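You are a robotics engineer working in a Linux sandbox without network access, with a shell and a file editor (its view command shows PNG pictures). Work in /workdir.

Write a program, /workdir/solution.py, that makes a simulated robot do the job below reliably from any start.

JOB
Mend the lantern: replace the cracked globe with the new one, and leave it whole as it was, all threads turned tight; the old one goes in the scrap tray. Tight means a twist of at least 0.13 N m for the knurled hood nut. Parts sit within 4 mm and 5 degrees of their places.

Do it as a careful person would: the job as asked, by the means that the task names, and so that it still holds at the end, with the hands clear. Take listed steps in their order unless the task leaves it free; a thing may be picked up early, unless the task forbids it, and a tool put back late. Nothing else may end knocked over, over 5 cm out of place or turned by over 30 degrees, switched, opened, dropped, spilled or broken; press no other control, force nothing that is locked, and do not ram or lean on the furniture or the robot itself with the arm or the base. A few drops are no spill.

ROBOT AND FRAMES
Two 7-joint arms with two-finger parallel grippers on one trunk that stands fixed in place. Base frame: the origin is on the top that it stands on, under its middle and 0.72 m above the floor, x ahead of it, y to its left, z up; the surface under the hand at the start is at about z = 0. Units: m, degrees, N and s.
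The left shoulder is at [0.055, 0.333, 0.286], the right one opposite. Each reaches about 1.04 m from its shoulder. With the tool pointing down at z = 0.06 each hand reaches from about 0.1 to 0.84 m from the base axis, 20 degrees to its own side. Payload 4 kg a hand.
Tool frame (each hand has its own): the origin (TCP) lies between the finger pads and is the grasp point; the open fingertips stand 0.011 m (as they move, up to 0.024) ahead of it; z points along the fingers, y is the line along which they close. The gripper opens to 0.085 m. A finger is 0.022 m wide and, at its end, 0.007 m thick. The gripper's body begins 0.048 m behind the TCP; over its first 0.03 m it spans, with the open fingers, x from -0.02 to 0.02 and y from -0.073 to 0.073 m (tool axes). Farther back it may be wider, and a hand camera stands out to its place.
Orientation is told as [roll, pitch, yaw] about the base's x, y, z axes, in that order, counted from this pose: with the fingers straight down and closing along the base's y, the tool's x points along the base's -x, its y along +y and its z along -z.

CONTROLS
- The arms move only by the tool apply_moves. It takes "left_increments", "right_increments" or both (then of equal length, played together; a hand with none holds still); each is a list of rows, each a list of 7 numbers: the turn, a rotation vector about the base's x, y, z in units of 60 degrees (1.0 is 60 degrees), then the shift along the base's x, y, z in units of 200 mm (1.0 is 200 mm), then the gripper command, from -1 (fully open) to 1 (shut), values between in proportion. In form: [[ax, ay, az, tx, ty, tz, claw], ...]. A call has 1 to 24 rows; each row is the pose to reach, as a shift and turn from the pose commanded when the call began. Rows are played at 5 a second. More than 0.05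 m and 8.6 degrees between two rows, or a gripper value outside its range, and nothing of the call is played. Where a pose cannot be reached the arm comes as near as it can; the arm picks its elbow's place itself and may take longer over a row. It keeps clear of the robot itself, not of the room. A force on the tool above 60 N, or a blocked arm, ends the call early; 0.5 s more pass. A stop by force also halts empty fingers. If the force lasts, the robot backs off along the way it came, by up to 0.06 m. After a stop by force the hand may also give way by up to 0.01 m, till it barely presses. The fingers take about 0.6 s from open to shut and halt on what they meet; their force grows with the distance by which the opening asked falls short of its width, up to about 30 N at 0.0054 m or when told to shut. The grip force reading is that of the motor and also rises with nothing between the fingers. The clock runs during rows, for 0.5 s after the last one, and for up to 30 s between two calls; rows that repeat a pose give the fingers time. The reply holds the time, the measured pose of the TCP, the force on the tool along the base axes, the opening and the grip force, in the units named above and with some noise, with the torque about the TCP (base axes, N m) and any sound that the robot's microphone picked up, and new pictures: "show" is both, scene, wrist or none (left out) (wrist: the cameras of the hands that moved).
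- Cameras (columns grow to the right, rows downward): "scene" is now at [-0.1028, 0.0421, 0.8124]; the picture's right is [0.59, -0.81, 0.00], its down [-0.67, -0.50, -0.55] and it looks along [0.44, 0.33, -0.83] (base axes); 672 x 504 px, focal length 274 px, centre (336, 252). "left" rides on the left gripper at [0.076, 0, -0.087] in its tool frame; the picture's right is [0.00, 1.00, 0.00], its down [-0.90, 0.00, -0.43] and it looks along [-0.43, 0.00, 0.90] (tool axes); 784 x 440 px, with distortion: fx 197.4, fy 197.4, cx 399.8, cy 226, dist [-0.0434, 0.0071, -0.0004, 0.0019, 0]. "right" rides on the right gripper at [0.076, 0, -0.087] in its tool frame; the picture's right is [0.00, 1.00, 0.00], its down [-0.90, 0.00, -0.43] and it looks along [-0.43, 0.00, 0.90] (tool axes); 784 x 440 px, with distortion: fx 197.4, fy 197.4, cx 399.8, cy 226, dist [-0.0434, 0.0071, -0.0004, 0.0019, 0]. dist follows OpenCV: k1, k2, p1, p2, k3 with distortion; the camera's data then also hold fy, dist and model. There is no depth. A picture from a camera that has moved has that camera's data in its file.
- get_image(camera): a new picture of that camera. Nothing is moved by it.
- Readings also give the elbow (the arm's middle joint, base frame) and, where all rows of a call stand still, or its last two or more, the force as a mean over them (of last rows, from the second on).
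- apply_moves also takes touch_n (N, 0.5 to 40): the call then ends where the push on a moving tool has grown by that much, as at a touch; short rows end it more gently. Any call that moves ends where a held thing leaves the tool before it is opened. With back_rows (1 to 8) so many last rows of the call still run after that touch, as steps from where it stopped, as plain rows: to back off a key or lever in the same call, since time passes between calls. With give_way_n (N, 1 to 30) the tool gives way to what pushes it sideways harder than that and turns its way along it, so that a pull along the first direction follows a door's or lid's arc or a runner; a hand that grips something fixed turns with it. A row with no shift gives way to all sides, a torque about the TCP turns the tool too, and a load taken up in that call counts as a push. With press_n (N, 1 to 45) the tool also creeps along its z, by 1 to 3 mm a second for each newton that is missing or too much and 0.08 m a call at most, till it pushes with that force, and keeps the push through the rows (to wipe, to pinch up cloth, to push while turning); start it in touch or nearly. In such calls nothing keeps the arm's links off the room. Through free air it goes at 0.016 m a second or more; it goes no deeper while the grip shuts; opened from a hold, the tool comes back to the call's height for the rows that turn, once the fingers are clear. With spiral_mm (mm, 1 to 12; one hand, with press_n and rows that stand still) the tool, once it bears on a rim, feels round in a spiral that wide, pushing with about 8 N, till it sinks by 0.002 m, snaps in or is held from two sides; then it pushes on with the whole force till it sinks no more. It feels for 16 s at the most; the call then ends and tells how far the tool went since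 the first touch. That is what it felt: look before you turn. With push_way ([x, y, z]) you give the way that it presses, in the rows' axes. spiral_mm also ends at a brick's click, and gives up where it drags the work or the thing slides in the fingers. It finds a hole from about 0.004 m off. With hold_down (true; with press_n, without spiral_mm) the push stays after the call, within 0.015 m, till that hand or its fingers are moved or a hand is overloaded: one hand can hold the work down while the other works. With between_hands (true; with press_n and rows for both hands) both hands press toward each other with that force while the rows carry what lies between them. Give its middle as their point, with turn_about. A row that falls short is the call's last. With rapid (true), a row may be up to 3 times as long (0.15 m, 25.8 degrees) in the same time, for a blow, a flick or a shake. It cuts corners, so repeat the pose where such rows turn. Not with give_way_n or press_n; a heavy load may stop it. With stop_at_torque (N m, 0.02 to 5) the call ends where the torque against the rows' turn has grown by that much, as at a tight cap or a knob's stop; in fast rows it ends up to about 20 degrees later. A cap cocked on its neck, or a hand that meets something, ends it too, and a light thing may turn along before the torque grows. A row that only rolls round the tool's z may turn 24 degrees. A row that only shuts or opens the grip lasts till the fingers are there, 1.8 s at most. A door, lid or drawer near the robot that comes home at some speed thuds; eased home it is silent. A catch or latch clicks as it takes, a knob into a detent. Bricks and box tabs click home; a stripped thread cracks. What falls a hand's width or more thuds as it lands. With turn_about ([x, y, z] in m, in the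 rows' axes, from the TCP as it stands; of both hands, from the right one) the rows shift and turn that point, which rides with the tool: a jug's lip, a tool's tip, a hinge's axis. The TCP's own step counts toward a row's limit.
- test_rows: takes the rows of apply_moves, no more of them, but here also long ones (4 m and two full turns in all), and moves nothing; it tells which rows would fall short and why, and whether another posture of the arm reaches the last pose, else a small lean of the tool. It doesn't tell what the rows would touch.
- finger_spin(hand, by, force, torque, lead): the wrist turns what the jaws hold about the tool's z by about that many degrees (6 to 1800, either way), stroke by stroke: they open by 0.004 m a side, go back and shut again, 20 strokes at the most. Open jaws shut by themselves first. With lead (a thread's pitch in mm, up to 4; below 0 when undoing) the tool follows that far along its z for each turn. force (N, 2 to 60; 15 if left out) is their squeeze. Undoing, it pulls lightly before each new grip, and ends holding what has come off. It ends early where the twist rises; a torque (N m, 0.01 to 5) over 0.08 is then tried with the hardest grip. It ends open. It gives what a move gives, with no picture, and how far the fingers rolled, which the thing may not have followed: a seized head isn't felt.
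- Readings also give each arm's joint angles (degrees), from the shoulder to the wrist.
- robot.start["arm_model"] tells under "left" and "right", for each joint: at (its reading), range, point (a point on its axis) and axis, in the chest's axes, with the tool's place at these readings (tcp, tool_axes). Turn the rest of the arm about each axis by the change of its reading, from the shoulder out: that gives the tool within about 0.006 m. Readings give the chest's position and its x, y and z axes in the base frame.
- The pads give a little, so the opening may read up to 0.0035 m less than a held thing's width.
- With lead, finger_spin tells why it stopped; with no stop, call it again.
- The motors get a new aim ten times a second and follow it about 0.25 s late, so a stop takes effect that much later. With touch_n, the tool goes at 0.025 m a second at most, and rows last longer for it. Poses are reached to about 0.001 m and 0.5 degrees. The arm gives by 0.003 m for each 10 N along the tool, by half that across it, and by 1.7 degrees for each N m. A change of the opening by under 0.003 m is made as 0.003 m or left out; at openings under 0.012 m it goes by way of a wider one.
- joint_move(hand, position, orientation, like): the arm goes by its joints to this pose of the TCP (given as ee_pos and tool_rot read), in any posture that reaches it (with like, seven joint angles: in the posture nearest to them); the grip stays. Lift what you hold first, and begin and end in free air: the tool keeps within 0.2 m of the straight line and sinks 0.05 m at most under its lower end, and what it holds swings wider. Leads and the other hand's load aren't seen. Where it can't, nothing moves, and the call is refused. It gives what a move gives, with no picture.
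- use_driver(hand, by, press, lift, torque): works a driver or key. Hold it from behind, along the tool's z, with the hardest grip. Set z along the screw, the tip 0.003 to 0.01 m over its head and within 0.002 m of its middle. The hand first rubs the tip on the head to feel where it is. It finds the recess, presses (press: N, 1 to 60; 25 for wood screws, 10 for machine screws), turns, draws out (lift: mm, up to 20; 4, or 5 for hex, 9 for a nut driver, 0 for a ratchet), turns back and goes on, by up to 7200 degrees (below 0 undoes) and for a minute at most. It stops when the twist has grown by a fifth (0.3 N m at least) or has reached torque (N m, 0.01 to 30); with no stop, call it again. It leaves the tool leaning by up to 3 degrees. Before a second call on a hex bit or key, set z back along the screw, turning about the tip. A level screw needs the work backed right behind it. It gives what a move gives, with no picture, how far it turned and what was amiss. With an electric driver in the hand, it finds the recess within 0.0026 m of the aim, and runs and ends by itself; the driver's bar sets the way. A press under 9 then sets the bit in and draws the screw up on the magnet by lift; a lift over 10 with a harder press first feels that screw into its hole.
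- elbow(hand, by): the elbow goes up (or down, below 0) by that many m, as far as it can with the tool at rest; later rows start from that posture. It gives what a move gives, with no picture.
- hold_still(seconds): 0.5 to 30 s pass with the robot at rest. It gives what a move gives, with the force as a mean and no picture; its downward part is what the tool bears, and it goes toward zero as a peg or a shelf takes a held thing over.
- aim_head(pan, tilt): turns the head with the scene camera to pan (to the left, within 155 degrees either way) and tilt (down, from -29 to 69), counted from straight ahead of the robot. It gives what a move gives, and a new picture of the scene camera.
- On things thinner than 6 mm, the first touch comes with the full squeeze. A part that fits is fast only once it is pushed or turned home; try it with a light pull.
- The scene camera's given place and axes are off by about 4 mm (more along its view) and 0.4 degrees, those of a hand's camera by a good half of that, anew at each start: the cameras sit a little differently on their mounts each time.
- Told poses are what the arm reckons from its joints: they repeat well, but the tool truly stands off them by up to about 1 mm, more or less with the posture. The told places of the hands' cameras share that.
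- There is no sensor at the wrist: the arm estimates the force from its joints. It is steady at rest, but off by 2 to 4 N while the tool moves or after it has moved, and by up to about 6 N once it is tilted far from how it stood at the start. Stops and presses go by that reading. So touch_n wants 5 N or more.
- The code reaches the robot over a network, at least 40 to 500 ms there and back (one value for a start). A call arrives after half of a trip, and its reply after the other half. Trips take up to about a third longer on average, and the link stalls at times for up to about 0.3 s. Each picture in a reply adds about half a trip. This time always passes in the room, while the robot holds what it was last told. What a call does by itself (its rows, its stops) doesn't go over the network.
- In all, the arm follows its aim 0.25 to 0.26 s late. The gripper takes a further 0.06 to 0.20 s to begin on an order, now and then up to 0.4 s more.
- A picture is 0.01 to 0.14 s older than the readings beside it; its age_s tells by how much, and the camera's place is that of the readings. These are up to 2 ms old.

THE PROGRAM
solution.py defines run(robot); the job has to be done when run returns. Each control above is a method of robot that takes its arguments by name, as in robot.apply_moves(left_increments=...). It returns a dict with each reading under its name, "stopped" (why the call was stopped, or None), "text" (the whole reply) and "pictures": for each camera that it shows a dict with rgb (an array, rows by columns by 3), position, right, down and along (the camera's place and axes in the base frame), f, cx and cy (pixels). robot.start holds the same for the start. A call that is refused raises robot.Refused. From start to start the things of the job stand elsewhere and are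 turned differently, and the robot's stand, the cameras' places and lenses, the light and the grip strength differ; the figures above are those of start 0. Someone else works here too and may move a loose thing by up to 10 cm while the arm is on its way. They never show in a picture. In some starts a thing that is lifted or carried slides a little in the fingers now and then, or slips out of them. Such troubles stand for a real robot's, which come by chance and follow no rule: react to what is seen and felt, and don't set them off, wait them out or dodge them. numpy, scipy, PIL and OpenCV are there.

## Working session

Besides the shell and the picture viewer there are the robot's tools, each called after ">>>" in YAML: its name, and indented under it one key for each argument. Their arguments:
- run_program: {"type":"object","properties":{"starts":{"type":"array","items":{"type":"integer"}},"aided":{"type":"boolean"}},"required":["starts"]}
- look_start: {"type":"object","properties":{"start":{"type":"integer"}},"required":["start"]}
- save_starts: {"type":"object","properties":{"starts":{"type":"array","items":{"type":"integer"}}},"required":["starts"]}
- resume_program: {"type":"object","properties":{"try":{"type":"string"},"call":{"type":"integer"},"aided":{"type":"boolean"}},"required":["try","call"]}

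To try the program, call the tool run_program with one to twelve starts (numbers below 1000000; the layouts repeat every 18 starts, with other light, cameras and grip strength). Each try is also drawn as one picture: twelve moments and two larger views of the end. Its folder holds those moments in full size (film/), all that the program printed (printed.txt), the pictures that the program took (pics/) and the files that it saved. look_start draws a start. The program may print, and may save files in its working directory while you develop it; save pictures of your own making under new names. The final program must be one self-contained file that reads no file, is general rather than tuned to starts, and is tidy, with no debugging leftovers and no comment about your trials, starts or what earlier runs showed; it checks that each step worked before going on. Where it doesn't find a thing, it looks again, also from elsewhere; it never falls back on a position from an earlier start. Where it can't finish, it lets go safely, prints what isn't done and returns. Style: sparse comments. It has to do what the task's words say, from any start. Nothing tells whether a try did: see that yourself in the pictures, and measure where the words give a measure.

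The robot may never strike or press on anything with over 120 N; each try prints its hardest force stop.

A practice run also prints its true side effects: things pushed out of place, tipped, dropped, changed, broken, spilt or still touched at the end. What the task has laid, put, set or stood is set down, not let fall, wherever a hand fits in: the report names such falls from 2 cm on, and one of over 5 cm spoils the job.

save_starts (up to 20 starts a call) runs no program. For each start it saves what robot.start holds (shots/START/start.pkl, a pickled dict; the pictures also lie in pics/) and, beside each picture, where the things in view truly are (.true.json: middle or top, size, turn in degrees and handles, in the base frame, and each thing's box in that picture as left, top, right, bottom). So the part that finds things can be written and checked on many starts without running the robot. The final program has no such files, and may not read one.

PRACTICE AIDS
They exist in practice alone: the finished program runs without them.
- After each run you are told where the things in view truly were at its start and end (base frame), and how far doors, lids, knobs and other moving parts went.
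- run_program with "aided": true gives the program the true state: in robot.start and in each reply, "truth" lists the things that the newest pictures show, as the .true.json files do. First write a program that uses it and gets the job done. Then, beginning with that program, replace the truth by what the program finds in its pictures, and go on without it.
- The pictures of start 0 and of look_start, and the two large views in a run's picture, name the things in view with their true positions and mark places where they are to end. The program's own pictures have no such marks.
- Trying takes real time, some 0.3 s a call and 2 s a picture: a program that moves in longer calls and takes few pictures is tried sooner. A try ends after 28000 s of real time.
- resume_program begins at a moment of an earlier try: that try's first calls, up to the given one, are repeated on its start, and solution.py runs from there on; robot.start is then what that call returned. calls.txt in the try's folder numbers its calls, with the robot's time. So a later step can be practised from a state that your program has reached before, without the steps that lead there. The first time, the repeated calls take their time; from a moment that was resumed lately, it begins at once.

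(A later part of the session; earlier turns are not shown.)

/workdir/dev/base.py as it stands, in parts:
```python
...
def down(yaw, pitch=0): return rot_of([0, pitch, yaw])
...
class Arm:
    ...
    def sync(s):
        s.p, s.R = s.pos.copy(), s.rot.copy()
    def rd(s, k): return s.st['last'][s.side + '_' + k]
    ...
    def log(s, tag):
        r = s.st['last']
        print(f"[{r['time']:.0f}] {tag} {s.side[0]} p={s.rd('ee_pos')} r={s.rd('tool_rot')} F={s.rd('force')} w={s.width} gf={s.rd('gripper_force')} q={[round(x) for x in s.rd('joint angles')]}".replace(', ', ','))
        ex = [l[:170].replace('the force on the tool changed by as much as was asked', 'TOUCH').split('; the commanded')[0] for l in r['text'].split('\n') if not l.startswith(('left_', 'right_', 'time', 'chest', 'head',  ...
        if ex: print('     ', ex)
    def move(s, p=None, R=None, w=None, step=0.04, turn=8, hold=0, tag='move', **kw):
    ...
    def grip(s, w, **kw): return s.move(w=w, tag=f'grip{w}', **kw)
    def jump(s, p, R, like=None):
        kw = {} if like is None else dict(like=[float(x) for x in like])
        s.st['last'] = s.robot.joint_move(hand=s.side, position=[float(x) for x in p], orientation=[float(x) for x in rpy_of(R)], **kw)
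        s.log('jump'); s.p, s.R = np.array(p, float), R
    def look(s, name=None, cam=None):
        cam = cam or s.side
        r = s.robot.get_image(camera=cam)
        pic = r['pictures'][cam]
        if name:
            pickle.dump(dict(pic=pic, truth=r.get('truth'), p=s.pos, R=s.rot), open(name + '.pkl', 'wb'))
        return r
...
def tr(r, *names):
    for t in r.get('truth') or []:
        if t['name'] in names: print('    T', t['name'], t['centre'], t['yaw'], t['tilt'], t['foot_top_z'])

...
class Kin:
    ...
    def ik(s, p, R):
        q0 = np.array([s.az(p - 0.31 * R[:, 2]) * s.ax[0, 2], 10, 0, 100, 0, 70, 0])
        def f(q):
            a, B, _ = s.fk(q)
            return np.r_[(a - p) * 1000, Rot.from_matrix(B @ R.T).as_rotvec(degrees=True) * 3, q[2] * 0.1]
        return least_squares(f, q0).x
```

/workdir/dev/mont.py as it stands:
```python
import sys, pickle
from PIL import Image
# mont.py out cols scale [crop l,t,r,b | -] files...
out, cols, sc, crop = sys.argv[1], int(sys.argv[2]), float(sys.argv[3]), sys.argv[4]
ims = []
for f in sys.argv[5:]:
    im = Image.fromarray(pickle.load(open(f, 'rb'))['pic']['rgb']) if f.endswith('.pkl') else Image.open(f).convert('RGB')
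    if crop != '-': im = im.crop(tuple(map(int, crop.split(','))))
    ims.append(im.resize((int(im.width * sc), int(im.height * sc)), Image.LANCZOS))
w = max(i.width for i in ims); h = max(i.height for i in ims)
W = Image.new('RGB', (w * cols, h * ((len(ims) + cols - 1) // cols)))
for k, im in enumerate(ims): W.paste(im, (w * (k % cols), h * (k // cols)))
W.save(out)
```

View /workdir/pics/a.png

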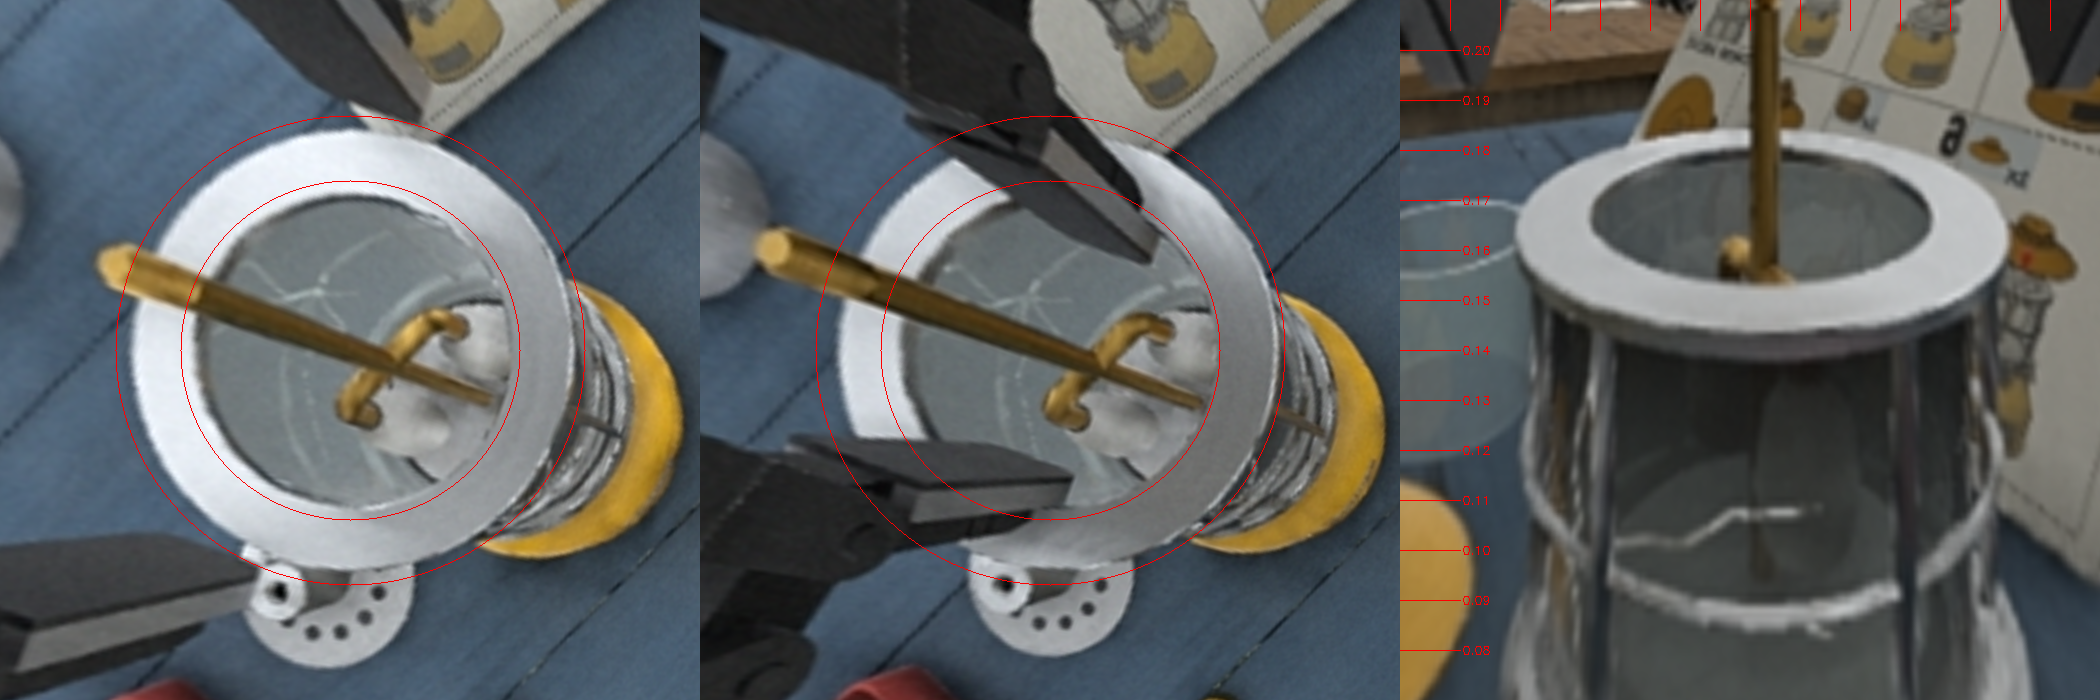

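```bash
cd /workdir
A=runs/008_start4; python3 dev/mont.py pics/a.png 3 1.8 250,130,550,400 $A/g2.pkl $A/g3.pkl $A/g4.pkl
```

```text
(no output)
```

View /workdir/pics/a.png

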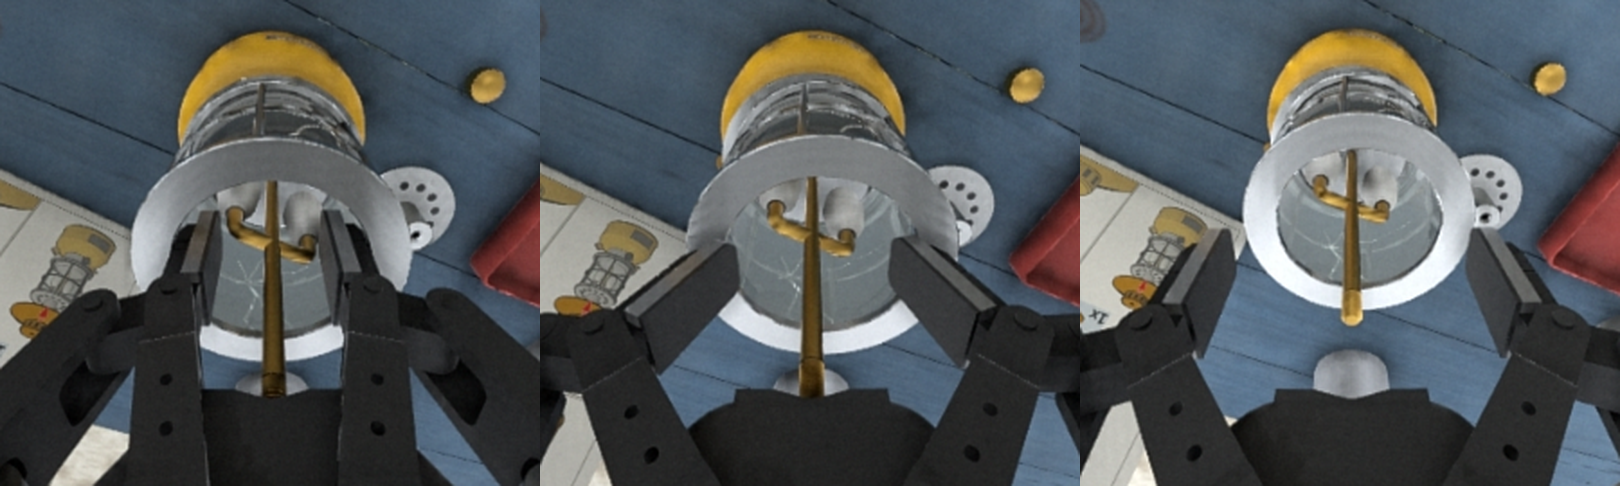

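```bash
cd /workdir
cat > dev/e7.py <<'EOF'
def run(robot):
    st = dict(last=robot.hold_still(seconds=0.5))
    L = Arm(robot, 'left', st); K = Kin(robot.start, 'left')
    C = np.array([0.3826, 0.2122]); ex = np.array([.7071, .7071]); ey = np.array([-.7071, .7071])
    loc = lambda a, b: C + a * ex + b * ey
    G = ('globe guard', 'cracked globe', 'storm lantern'); Z = np.array([0, 0, 1.0])
    R = down(-75, 35)
    off = 0.0372 * R[:, 1] - 0.0145 * R[:, 2]
    gp = np.r_[C, 0.171] + off
    L.move(gp + 0.1 * Z, R, w=0.024); L.look('u0'); L.move(gp + 0.03 * Z); L.look('u1')
    L.move(gp, step=0.004, touch_n=6, hold=2); L.look('u2'); L.grip(0); tr(L.look('u3'), *G)
    L.move(gp + 0.02 * Z, step=0.003, touch_n=10); tr(L.look('u4'), *G)
    L.move(gp + 0.15 * Z, step=0.01); tr(L.look('u5'), *G); L.log('up')
    P = loc(0.13, 0.075)
    pp = np.r_[P, 0.081] + off
    L.move([*pp[:2], L.p[2]]); L.move(pp + 0.012 * Z); L.move(pp - 0.01 * Z, step=0.002, touch_n=6); L.grip(0.024)
    L.move(pp + 0.05 * Z, step=0.01); tr(L.look('u6'), *G); L.move([*pp[:2], 0.28]); L.look('u7')
    op = np.r_[C, 0.155]
    L.move(op + 0.12 * Z, w=0.085); L.look('o0'); L.move(op + 0.04 * Z); L.look('o1')
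    L.move(op, step=0.004, touch_n=6, hold=2); L.look('o2'); L.grip(0); tr(L.look('o3'), *G)
    L.move(op + 0.16 * Z, step=0.01); tr(L.look('o4'), *G); L.log('up')
    tp = np.array([0.184, -0.014, 0.069]); R2 = down(-100, 35)
    L.move([*tp[:2], L.p[2]], R2); L.move(tp + 0.012 * Z); tr(L.look('o5'), *G); L.move(tp - 0.01 * Z, step=0.002, touch_n=6); L.grip(0.085)
    L.move(tp + 0.05 * Z, step=0.01); tr(L.look('o6'), *G); L.move([*tp[:2], 0.3])
    L.move(op + 0.12 * Z, R); L.look('s0'); L.move(op + 0.04 * Z); L.look('s1'); L.move(op + 0.14 * Z)
    n = np.array([0.581, 0.36, 0.065]); R3 = down(-120, 35); G = ('globe', 'storm lantern')
    L.move([*n[:2], 0.3], R3); L.move(n + 0.12 * Z); L.look('n0'); L.move(n + 0.04 * Z); L.look('n1')
    L.move(n, step=0.004, touch_n=6, hold=2); L.look('n2'); L.grip(0); tr(L.look('n3'), *G)
    L.move([*n[:2], 0.315], step=0.02); tr(L.look('n4'), *G); L.move(op + 0.16 * Z, R); tr(L.look('n5'), *G)
    L.move(op + 0.015 * Z, step=0.01); tr(L.look('n6'), *G); L.log('over')
    L.move(op - 0.01 * Z, step=0.002, touch_n=6); L.grip(0.085); tr(L.look('n7'), *G)
    L.move(op + 0.04 * Z, step=0.01); tr(L.look('n8'), *G); L.move(op + 0.12 * Z); L.look('n9')
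    G = ('globe guard', 'globe', 'storm lantern')
    L.move([*pp[:2], 0.28], w=0.024); L.move(pp + 0.03 * Z); L.move(pp, step=0.004, touch_n=6, hold=2); L.grip(0); tr(L.look('v0'), *G)
    L.move([*pp[:2], gp[2] + 0.15], step=0.02); L.move(gp + 0.15 * Z); tr(L.look('v1'), *G)
    L.move(gp + 0.09 * Z, step=0.01); tr(L.look('v2'), *G); L.log('over')
    L.move(gp + 0.05 * Z, step=0.004, touch_n=6); L.look('v3'); L.move(gp - 0.008 * Z, step=0.004, touch_n=6); tr(L.look('v4'), *G); L.grip(0.024)
    L.move(gp + 0.03 * Z, step=0.01); tr(L.look('v5'), *G); L.move(gp + 0.12 * Z)
EOF
cat dev/base.py dev/e7.py > solution.py
```

```text
(no output)
```

>>> resume_program:
  try: "007_start4"
  call: 90
  aided: true

```text
start 4: the program ran to its end; ended at 415 s after 84 calls; force stops 0; side effects: none; picture: runs/009_start4/film.png
truly, at the start (base frame, m): globe middle [0.581, 0.36, 0.039], turned 144.0 degrees; globe guard middle [0.382, 0.212, 0.132], turned 45.0 degrees; lantern hood middle [0.382, 0.212, 0.195], turned 45.0 degrees; knurled hood nut middle [0.382, 0.212, 0.221], turned 45.0 degrees; cracked globe middle [0.382, 0.212, 0.129], turned 45.0 degrees; scrap top [0.184, -0.014, 0.004], turned 45.0 degrees; storm lantern middle [0.38, 0.21, 0.11], turned 45.0 degrees; lantern leaflet middle [0.407, 0.552, 0.133], turned 39.0 degrees; scrap tray middle [0.184, -0.014, 0.015], turned 45.0 degrees
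truly, at the end (base frame, m): globe middle [0.383, 0.212, 0.129], turned -171.0 degrees; globe guard middle [0.381, 0.213, 0.132], turned 44.0 degrees; heat baffle middle [0.263, 0.134, 0.018], turned 46.0 degrees; lantern hood middle [0.56, 0.248, 0.018], turned 46.0 degrees; knurled hood nut middle [0.355, 0.056, 0.008], turned -97.0 degrees; cracked globe middle [0.185, -0.014, 0.043], turned 20.0 degrees; scrap top [0.184, -0.014, 0.004], turned 45.0 degrees; storm lantern middle [0.38, 0.21, 0.11], turned 45.0 degrees; lantern leaflet middle [0.407, 0.552, 0.133], turned 39.0 degrees; scrap tray middle [0.184, -0.014, 0.015], turned 45.0 degrees
12, 0.289] -171.0 0 [0.25, 0.328]
    T storm lantern [0.38, 0.21, 0.11] 45.0 0 [0.0, 0.221]
    T globe [0.383, 0.213, 0.144] -171.0 0 [0.105, 0.183]
    T storm lantern [0.38, 0.21, 0.11] 45.0 0 [0.0, 0.221]
[371] over l p=[0.3823,0.2124,0.1698] r=[-0.3,35.2,-75.3] F=[0.8,-1.5,3.4] w=0.0805 gf=37.6 q=[52,35,21,99,12,75,-142]
[374] move l p=[0.3826,0.2115,0.1548] r=[-0.3,35.1,-75.3] F=[-0.3,-2.5,5.7] w=0.0805 gf=38.1 q=[52,36,21,99,11,73,-142]
      ['stopped in row 10 (left hand): TOUCH']
[376] grip0.085 l p=[0.3826,0.2115,0.1547] r=[-0.3,35.1,-75.3] F=[-0.2,-2.6,5.3] w=0.0851 gf=0.1 q=[52,36,21,99,11,73,-142]
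    T globe [0.383, 0.212, 0.129] -171.0 0 [0.09, 0.168]
    T storm lantern [0.38, 0.21, 0.11] 45.0 0 [0.0, 0.221]
    T globe [0.383, 0.212, 0.129] -171.0 0 [0.09, 0.168]
    T storm lantern [0.38, 0.21, 0.11] 45.0 0 [0.0, 0.221]
[389] move l p=[0.4594,0.359,0.0927] r=[-0.2,35.2,-75.3] F=[0.5,-1.6,6.4] w=0.0236 gf=0.0 q=[34,44,26,102,16,55,-129]
[390] grip0 l p=[0.4595,0.3589,0.0928] r=[-0.1,35.2,-75.2] F=[0.7,-1.7,6.4] w=0.0157 gf=37.8 q=[34,44,26,102,16,55,-129]
    T globe [0.383, 0.212, 0.129] -171.0 0 [0.09, 0.168]
    T globe guard [0.42, 0.357, 0.042] 44.0 0 [0.0, 0.083]
    T storm lantern [0.38, 0.21, 0.11] 45.0 0 [0.0, 0.221]
    T globe [0.383, 0.212, 0.129] -171.0 0 [0.09, 0.168]
    T globe guard [0.381, 0.213, 0.281] 44.0 0 [0.24, 0.323]
    T storm lantern [0.38, 0.21, 0.11] 45.0 0 [0.0, 0.221]
    T globe [0.383, 0.212, 0.129] -171.0 0 [0.09, 0.168]
    T globe guard [0.381, 0.213, 0.221] 44.0 0 [0.18, 0.263]
    T storm lantern [0.38, 0.21, 0.11] 45.0 0 [0.0, 0.221]
[401] over l p=[0.4209,0.2144,0.2722] r=[-0.1,35.2,-75.2] F=[0.3,-2.6,6.1] w=0.0157 gf=37.5 q=[50,31,24,84,14,92,-134]
[405] move l p=[0.4209,0.2149,0.2326] r=[-0.2,35.2,-75.2] F=[-0.1,-0.6,3.8] w=0.0157 gf=37.7 q=[50,33,24,88,13,86,-136]
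[409] move l p=[0.4209,0.2151,0.183] r=[-0.2,35.2,-75.2] F=[0.4,-1.7,5.0] w=0.0157 gf=37.8 q=[50,37,23,92,12,78,-137]
      ['stopped in row 15 (left hand): TOUCH']
    T globe [0.383, 0.212, 0.129] -171.0 0 [0.09, 0.168]
    T globe guard [0.381, 0.213, 0.132] 44.0 0 [0.09, 0.173]
    T storm lantern [0.38, 0.21, 0.11] 45.0 0 [0.0, 0.221]
[411] grip0.024 l p=[0.421,0.2151,0.1829] r=[-0.2,35.2,-75.2] F=[0.6,-1.2,4.8] w=0.0248 gf=0.2 q=[50,37,23,92,12,79,-137]
    T globe [0.383, 0.212, 0.129] -171.0 0 [0.09, 0.168]
    T globe guard [0.381, 0.213, 0.132] 44.0 0 [0.09, 0.173]
    T storm lantern [0.38, 0.21, 0.11] 45.0 0 [0.0, 0.221]
```

```bash
cd /workdir; A=runs/009_start4; grep -v "T storm lantern \[0.38, 0.21, 0.11\] 45" $A/printed.txt | head -48; ls $A
```

```text
[277] move l p=[0.4209,0.2144,0.1829] r=[0.0,34.8,-74.8] F=[-1.6,-0.1,5.6] w=0.0239 gf=0.0 q=[40,36,9,91,18,80,-145]
[279] grip0 l p=[0.4209,0.2143,0.1831] r=[0.1,34.8,-74.7] F=[-1.5,-0.2,5.8] w=0.0157 gf=37.8 q=[40,36,9,91,18,80,-145]
    T globe guard [0.381, 0.212, 0.132] 45.0 0 [0.09, 0.173]
    T cracked globe [0.383, 0.212, 0.129] 45.0 0 [0.09, 0.168]
[282] move l p=[0.421,0.2143,0.2029] r=[0.1,34.7,-74.7] F=[-0.6,-0.4,2.1] w=0.0157 gf=37.7 q=[40,34,9,90,18,83,-144]
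    T globe guard [0.382, 0.212, 0.151] 45.0 0 [0.11, 0.193]
    T cracked globe [0.383, 0.212, 0.129] 45.0 0 [0.09, 0.168]
    T globe guard [0.381, 0.212, 0.282] 44.0 0 [0.24, 0.324]
    T cracked globe [0.383, 0.212, 0.129] 45.0 0 [0.09, 0.168]
[287] up l p=[0.4205,0.2142,0.3333] r=[0.1,34.7,-74.8] F=[-0.3,-1.6,1.9] w=0.0157 gf=38.4 q=[41,27,10,77,19,102,-136]
[296] move l p=[0.4596,0.3594,0.093] r=[0.1,34.7,-74.7] F=[0.0,-1.6,6.4] w=0.0157 gf=38.0 q=[27,42,14,102,24,58,-137]
      ['stopped in row 9 (left hand): TOUCH']
[297] grip0.024 l p=[0.4596,0.3594,0.0929] r=[0.1,34.7,-74.7] F=[0.2,-1.5,5.9] w=0.0248 gf=0.0 q=[27,42,14,102,24,58,-137]
    T globe guard [0.42, 0.357, 0.042] 44.0 0 [0.0, 0.083]
    T cracked globe [0.383, 0.212, 0.129] 45.0 0 [0.09, 0.168]
[312] move l p=[0.3829,0.2122,0.1551] r=[0.0,34.8,-74.8] F=[-0.4,-1.0,7.3] w=0.0851 gf=0.0 q=[44,35,9,99,17,74,-149]
[314] grip0 l p=[0.3829,0.2121,0.1552] r=[0.0,34.8,-74.8] F=[-0.5,-1.3,7.3] w=0.0799 gf=37.0 q=[44,35,9,99,17,74,-149]
    T globe guard [0.42, 0.357, 0.042] 44.0 0 [0.0, 0.083]
    T cracked globe [0.383, 0.212, 0.129] 45.0 0 [0.09, 0.168]
    T globe guard [0.42, 0.357, 0.042] 44.0 0 [0.0, 0.083]
    T cracked globe [0.383, 0.212, 0.289] 45.0 0 [0.25, 0.328]
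[319] up l p=[0.3823,0.2119,0.315] r=[0.0,34.8,-74.8] F=[0.8,0.0,2.2] w=0.0799 gf=38.1 q=[45,24,11,85,18,98,-141]
    T globe guard [0.42, 0.357, 0.042] 44.0 0 [0.0, 0.083]
    T cracked globe [0.184, -0.014, 0.054] 20.0 0 [0.015, 0.094]
[329] move l p=[0.184,-0.0138,0.0695] r=[0.0,35.1,-100.0] F=[0.9,-1.2,5.9] w=0.0799 gf=37.5 q=[84,50,8,89,7,74,-161]
      ['stopped in row 9 (left hand): TOUCH']
[330] grip0.085 l p=[0.1841,-0.0138,0.0694] r=[0.0,35.1,-100.0] F=[1.1,-1.4,5.2] w=0.0851 gf=0.1 q=[84,50,8,89,7,74,-161]
    T globe guard [0.42, 0.357, 0.042] 44.0 0 [0.0, 0.083]
    T cracked globe [0.185, -0.014, 0.043] 20.0 0 [0.004, 0.082]
[355] move l p=[0.5813,0.3593,0.0644] r=[-0.3,35.0,-120.1] F=[0.2,-0.5,5.0] w=0.0851 gf=0.1 q=[33,46,26,106,37,27,-108]
[358] grip0 l p=[0.5813,0.3593,0.0646] r=[-0.3,35.0,-120.1] F=[-0.2,-0.7,5.5] w=0.0805 gf=37.3 q=[33,46,26,106,37,27,-108]
    T globe [0.582, 0.36, 0.039] 144.0 0 [0.0, 0.078]
    T globe [0.582, 0.36, 0.289] 144.0 0 [0.25, 0.328]
    T globe [0.383, 0.212, 0.289] -171.0 0 [0.25, 0.328]
    T globe [0.383, 0.213, 0.144] -171.0 0 [0.105, 0.183]
[371] over l p=[0.3823,0.2124,0.1698] r=[-0.3,35.2,-75.3] F=[0.8,-1.5,3.4] w=0.0805 gf=37.6 q=[52,35,21,99,12,75,-142]
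[374] move l p=[0.3826,0.2115,0.1548] r=[-0.3,35.1,-75.3] F=[-0.3,-2.5,5.7] w=0.0805 gf=38.1 q=[52,36,21,99,11,73,-142]
      ['stopped in row 10 (left hand): TOUCH']
[376] grip0.085 l p=[0.3826,0.2115,0.1547] r=[-0.3,35.1,-75.3] F=[-0.2,-2.6,5.3] w=0.0851 gf=0.1 q=[52,36,21,99,11,73,-142]
    T globe [0.383, 0.212, 0.129] -171.0 0 [0.09, 0.168]
    T globe [0.383, 0.212, 0.129] -171.0 0 [0.09, 0.168]
[389] move l p=[0.4594,0.359,0.0927] r=[-0.2,35.2,-75.3] F=[0.5,-1.6,6.4] w=0.0236 gf=0.0 q=[34,44,26,102,16,55,-129]
[390] grip0 l p=[0.4595,0.3589,0.0928] r=[-0.1,35.2,-75.2] F=[0.7,-1.7,6.4] w=0.0157 gf=37.8 q=[34,44,26,102,16,55,-129]
    T globe [0.383, 0.212, 0.129] -171.0 0 [0.09, 0.168]
    T globe guard [0.42, 0.357, 0.042] 44.0 0 [0.0, 0.083]
    T globe [0.383, 0.212, 0.129] -171.0 0 [0.09, 0.168]
    T globe guard [0.381, 0.213, 0.281] 44.0 0 [0.24, 0.323]
    T globe [0.383, 0.212, 0.129] -171.0 0 [0.09, 0.168]
calls.txt
film
film.png
n0.pkl
n1.pkl
n2.pkl
n3.pkl
n4.pkl
n5.pkl
n6.pkl
n7.pkl
n8.pkl
n9.pkl
o0.pkl
o1.pkl
o2.pkl
o3.pkl
o4.pkl
o5.pkl
o6.pkl
pics
printed.txt
s0.pkl
s1.pkl
solution.py
u0.pkl
u1.pkl
u2.pkl
u3.pkl
u4.pkl
u5.pkl
u6.pkl
u7.pkl
v0.pkl
v1.pkl
v2.pkl
v3.pkl
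v4.pkl
v5.pkl
```

```bash
cd /workdir
A=runs/009_start4; python3 dev/mont.py pics/a.png 6 1.25 265,60,535,350 $(for n in u0 u1 u3 u5 u7 o0 o1 o3 o4 o6 s0 s1 n0 n1 n4 n5 n6 n9 v1 v2 v3 v4 v5 n8; do echo $A/$n.pkl; done); tail -1 $A/calls.txt
cat > dev/e8.py <<'EOF'
def run(robot):
    st = dict(last=robot.hold_still(seconds=0.5))
    L = Arm(robot, 'left', st); K = Kin(robot.start, 'left')
    C = np.array([0.3826, 0.2122]); Z = np.array([0, 0, 1.0]); Y = 160
    G = ('heat baffle', 'lantern hood', 'knurled hood nut', 'storm lantern')
    p = np.r_[C, 0.33]; L.jump(p, down(Y), K.ik(p, down(Y)))
    for nm, P, z0, z1, w in (('heat baffle', [0.2623, 0.134], 0.0415, 0.2145, 0.045), ('lantern hood', [0.5595, 0.2478], 0.0442, 0.2212, 0.07), ('knurled hood nut', [0.3537, 0.0562], 0.0258, 0.2445, 0.04)):
        t = nm[-3:]
        L.move([*P, 0.3], w=w); L.move([*P, z0 + 0.05]); L.look(t + '0'); L.move([*P, z0], step=0.01, hold=2); L.grip(0); L.look(t + '1')
        L.move([*P, 0.3]); L.move([*C, 0.3]); L.move([*C, 0.272], hold=2); tr(L.look(t + '2'), nm); L.log('over')
        L.move([*C, z1 - 0.008], step=0.003, touch_n=5); tr(L.look(t + '3'), nm)
        if t == 'nut': break
        L.grip(w); L.move([*C, 0.265]); tr(L.look(t + '4'), *G)
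    for k in range(5):
        st['last'] = r = robot.finger_spin(hand='left', by=720, force=25, lead=1.0, torque=0.2); L.log('spin'); L.sync(); print(L.rd('torque'))
        tr(L.look(f'spin{k}'), *G)
        if r['stopped']: break
EOF
cat dev/base.py dev/e8.py > solution.py
```

```text
174 415.2 s apply_moves
```

View /workdir/pics/a.png

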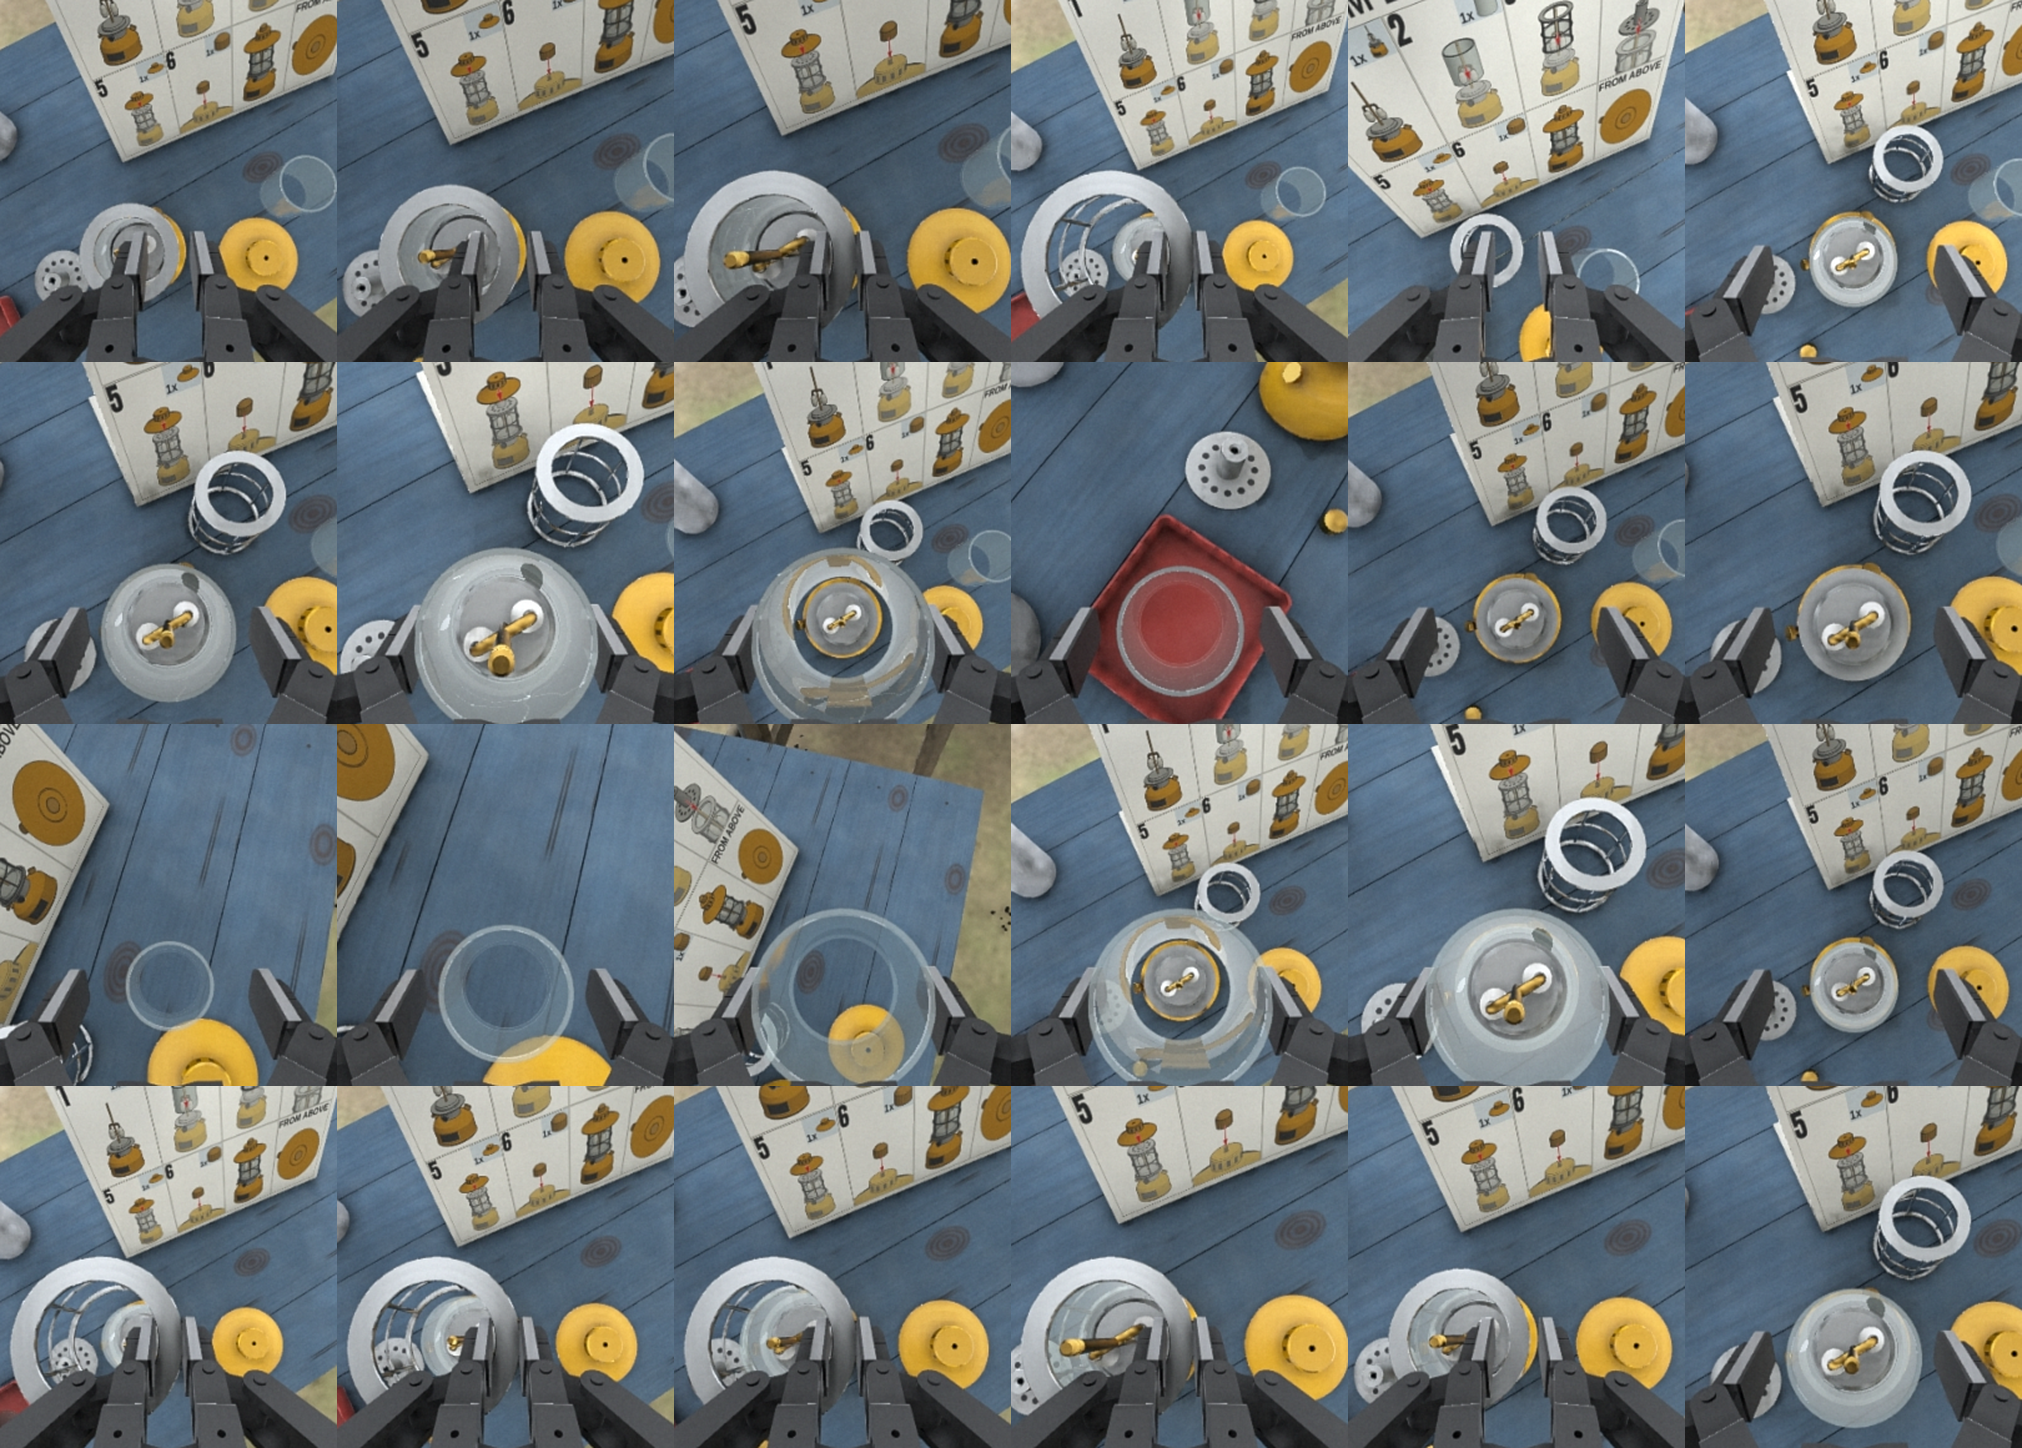

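>>> resume_program:
  try: "009_start4"
  call: 174
  aided: true

```text
start 4: the program ran to its end; ended at 517 s after 46 calls; force stops 0; side effects: sl tank is still touched; picture: runs/010_start4/film.png
truly, at the start (base frame, m): globe middle [0.581, 0.36, 0.039], turned 144.0 degrees; globe guard middle [0.382, 0.212, 0.132], turned 45.0 degrees; lantern hood middle [0.382, 0.212, 0.195], turned 45.0 degrees; knurled hood nut middle [0.382, 0.212, 0.221], turned 45.0 degrees; cracked globe middle [0.382, 0.212, 0.129], turned 45.0 degrees; scrap top [0.184, -0.014, 0.004], turned 45.0 degrees; storm lantern middle [0.38, 0.21, 0.11], turned 45.0 degrees; lantern leaflet middle [0.407, 0.552, 0.133], turned 39.0 degrees; scrap tray middle [0.184, -0.014, 0.015], turned 45.0 degrees
truly, at the end (base frame, m): globe middle [0.386, 0.213, 0.129], turned -172.0 degrees; globe guard middle [0.385, 0.214, 0.132], turned 44.0 degrees; lantern hood middle [0.385, 0.213, 0.195], turned 48.0 degrees; knurled hood nut middle [0.629, 0.234, 0.008], turned 141.0 degrees; cracked globe middle [0.185, -0.014, 0.043], turned 20.0 degrees; scrap top [0.184, -0.014, 0.004], turned 45.0 degrees; storm lantern middle [0.383, 0.211, 0.11], turned 45.0 degrees; lantern leaflet middle [0.407, 0.552, 0.133], turned 39.0 degrees; scrap tray middle [0.184, -0.014, 0.015], turned 45.0 degrees
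5,0,67,0]
[446] move l p=[0.3823,0.212,0.2591] r=[-0.1,0.0,160.1] F=[1.1,-1.4,-0.7] w=0.0239 gf=38.0 q=[20,8,0,107,0,65,0]
      ['stopped in row 6 (left hand): TOUCH']
    T heat baffle [0.383, 0.212, 0.236] 47.0 0 [0.218, 0.254]
[448] grip0.045 l p=[0.3823,0.212,0.2601] r=[-0.1,0.1,160.1] F=[1.2,-2.1,-0.2] w=0.0452 gf=0.0 q=[20,8,0,107,0,65,0]
    T heat baffle [0.382, 0.212, 0.191] 48.0 0 [0.173, 0.209]
    T lantern hood [0.56, 0.248, 0.018] 46.0 0 [0.0, 0.036]
    T knurled hood nut [0.355, 0.056, 0.008] -97.0 0 [0.0, 0.017]
    T storm lantern [0.38, 0.21, 0.11] 45.0 0 [0.0, 0.221]
[459] grip0 l p=[0.5601,0.2482,0.0447] r=[-0.1,0.1,160.2] F=[0.9,-1.2,2.6] w=0.0517 gf=38.1 q=[10,44,2,93,-2,42,12]
    T lantern hood [0.383, 0.213, 0.246] 46.0 0 [0.228, 0.264]
[466] over l p=[0.3829,0.2128,0.2725] r=[-0.1,0.0,160.2] F=[-0.8,-2.1,0.3] w=0.0517 gf=37.2 q=[18,7,-2,105,0,67,0]
[471] move l p=[0.3834,0.2123,0.2318] r=[-0.1,0.1,160.2] F=[-0.1,-1.7,-0.2] w=0.0517 gf=37.5 q=[18,10,-2,110,1,60,-1]
      ['stopped in row 16 (left hand): TOUCH']
    T lantern hood [0.383, 0.213, 0.205] 46.0 0 [0.187, 0.223]
[473] grip0.07 l p=[0.3833,0.2124,0.2317] r=[-0.1,0.1,160.2] F=[0.2,-1.8,0.8] w=0.07 gf=0.1 q=[18,10,-2,110,1,60,-1]
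    T heat baffle [0.382, 0.212, 0.191] 48.0 0 [0.173, 0.209]
    T lantern hood [0.382, 0.212, 0.195] 47.0 0 [0.177, 0.213]
    T knurled hood nut [0.355, 0.056, 0.008] -97.0 0 [0.0, 0.017]
    T storm lantern [0.38, 0.21, 0.11] 45.0 0 [0.0, 0.221]
[484] grip0 l p=[0.3529,0.0565,0.026] r=[-0.1,0.0,160.2] F=[0.0,-1.2,2.4] w=0.0232 gf=38.2 q=[38,38,-6,115,9,27,-32]
    T knurled hood nut [0.385, 0.212, 0.254] -97.0 0 [0.246, 0.262]
[491] over l p=[0.3828,0.2123,0.2719] r=[-0.1,0.1,160.2] F=[-0.5,-3.0,1.2] w=0.0232 gf=37.6 q=[17,7,-3,106,0,67,-1]
[495] move l p=[0.3829,0.2122,0.2459] r=[-0.1,0.0,160.1] F=[-0.7,-2.7,1.2] w=0.0223 gf=37.7 q=[17,9,-3,109,1,62,-1]
      ['stopped in row 10 (left hand): TOUCH']
    T knurled hood nut [0.385, 0.212, 0.23] -87.0 2 [0.221, 0.238]
[516] spin l p=[0.3834,0.2136,0.2444] r=[-0.2,-0.3,179.8] F=[0.1,-1.8,1.7] w=0.0 gf=30.9 q=[18,9,-2,109,0,62,-20]
      ['heard: thud', 'fingers rolled: 160.0', 'strokes: 2', 'stopped: the grip shut on nothing']
[0.1, -0.09, 0.06]
    T heat baffle [0.385, 0.213, 0.191] 48.0 0 [0.173, 0.209]
    T lantern hood [0.385, 0.213, 0.195] 48.0 0 [0.177, 0.213]
    T knurled hood nut [0.629, 0.234, 0.008] 141.0 180 [0.0, 0.017]
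    T storm lantern [0.383, 0.211, 0.11] 45.0 0 [0.0, 0.221]
```

```bash
cd /workdir; A=runs/010_start4; head -24 $A/printed.txt; grep -n "finger_spin" $A/calls.txt
```

```text
[425] jump l p=[0.3831,0.2134,0.3298] r=[-0.1,0.1,160.1] F=[0.2,-1.5,1.7] w=0.0248 gf=0.0 q=[22,5,3,97,0,78,0]
[435] grip0 l p=[0.2624,0.1343,0.0416] r=[-0.1,0.0,160.1] F=[-1.6,-1.9,1.6] w=0.0239 gf=38.0 q=[40,29,-5,136,10,15,-34]
    T heat baffle [0.383, 0.212, 0.249] 47.0 0 [0.231, 0.267]
[443] over l p=[0.3827,0.2119,0.2723] r=[-0.1,0.0,160.1] F=[-0.2,-2.1,0.4] w=0.0239 gf=37.8 q=[20,7,0,105,0,67,0]
[446] move l p=[0.3823,0.212,0.2591] r=[-0.1,0.0,160.1] F=[1.1,-1.4,-0.7] w=0.0239 gf=38.0 q=[20,8,0,107,0,65,0]
      ['stopped in row 6 (left hand): TOUCH']
    T heat baffle [0.383, 0.212, 0.236] 47.0 0 [0.218, 0.254]
[448] grip0.045 l p=[0.3823,0.212,0.2601] r=[-0.1,0.1,160.1] F=[1.2,-2.1,-0.2] w=0.0452 gf=0.0 q=[20,8,0,107,0,65,0]
    T heat baffle [0.382, 0.212, 0.191] 48.0 0 [0.173, 0.209]
    T lantern hood [0.56, 0.248, 0.018] 46.0 0 [0.0, 0.036]
    T knurled hood nut [0.355, 0.056, 0.008] -97.0 0 [0.0, 0.017]
    T storm lantern [0.38, 0.21, 0.11] 45.0 0 [0.0, 0.221]
[459] grip0 l p=[0.5601,0.2482,0.0447] r=[-0.1,0.1,160.2] F=[0.9,-1.2,2.6] w=0.0517 gf=38.1 q=[10,44,2,93,-2,42,12]
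    T lantern hood [0.383, 0.213, 0.246] 46.0 0 [0.228, 0.264]
[466] over l p=[0.3829,0.2128,0.2725] r=[-0.1,0.0,160.2] F=[-0.8,-2.1,0.3] w=0.0517 gf=37.2 q=[18,7,-2,105,0,67,0]
[471] move l p=[0.3834,0.2123,0.2318] r=[-0.1,0.1,160.2] F=[-0.1,-1.7,-0.2] w=0.0517 gf=37.5 q=[18,10,-2,110,1,60,-1]
      ['stopped in row 16 (left hand): TOUCH']
    T lantern hood [0.383, 0.213, 0.205] 46.0 0 [0.187, 0.223]
[473] grip0.07 l p=[0.3833,0.2124,0.2317] r=[-0.1,0.1,160.2] F=[0.2,-1.8,0.8] w=0.07 gf=0.1 q=[18,10,-2,110,1,60,-1]
    T heat baffle [0.382, 0.212, 0.191] 48.0 0 [0.173, 0.209]
    T lantern hood [0.382, 0.212, 0.195] 47.0 0 [0.177, 0.213]
    T knurled hood nut [0.355, 0.056, 0.008] -97.0 0 [0.0, 0.017]
    T storm lantern [0.38, 0.21, 0.11] 45.0 0 [0.0, 0.221]
[484] grip0 l p=[0.3529,0.0565,0.026] r=[-0.1,0.0,160.2] F=[0.0,-1.2,2.4] w=0.0232 gf=38.2 q=[38,38,-6,115,9,27,-32]
30:30 146.4 s finger_spin
219:219 516.3 s finger_spin
```

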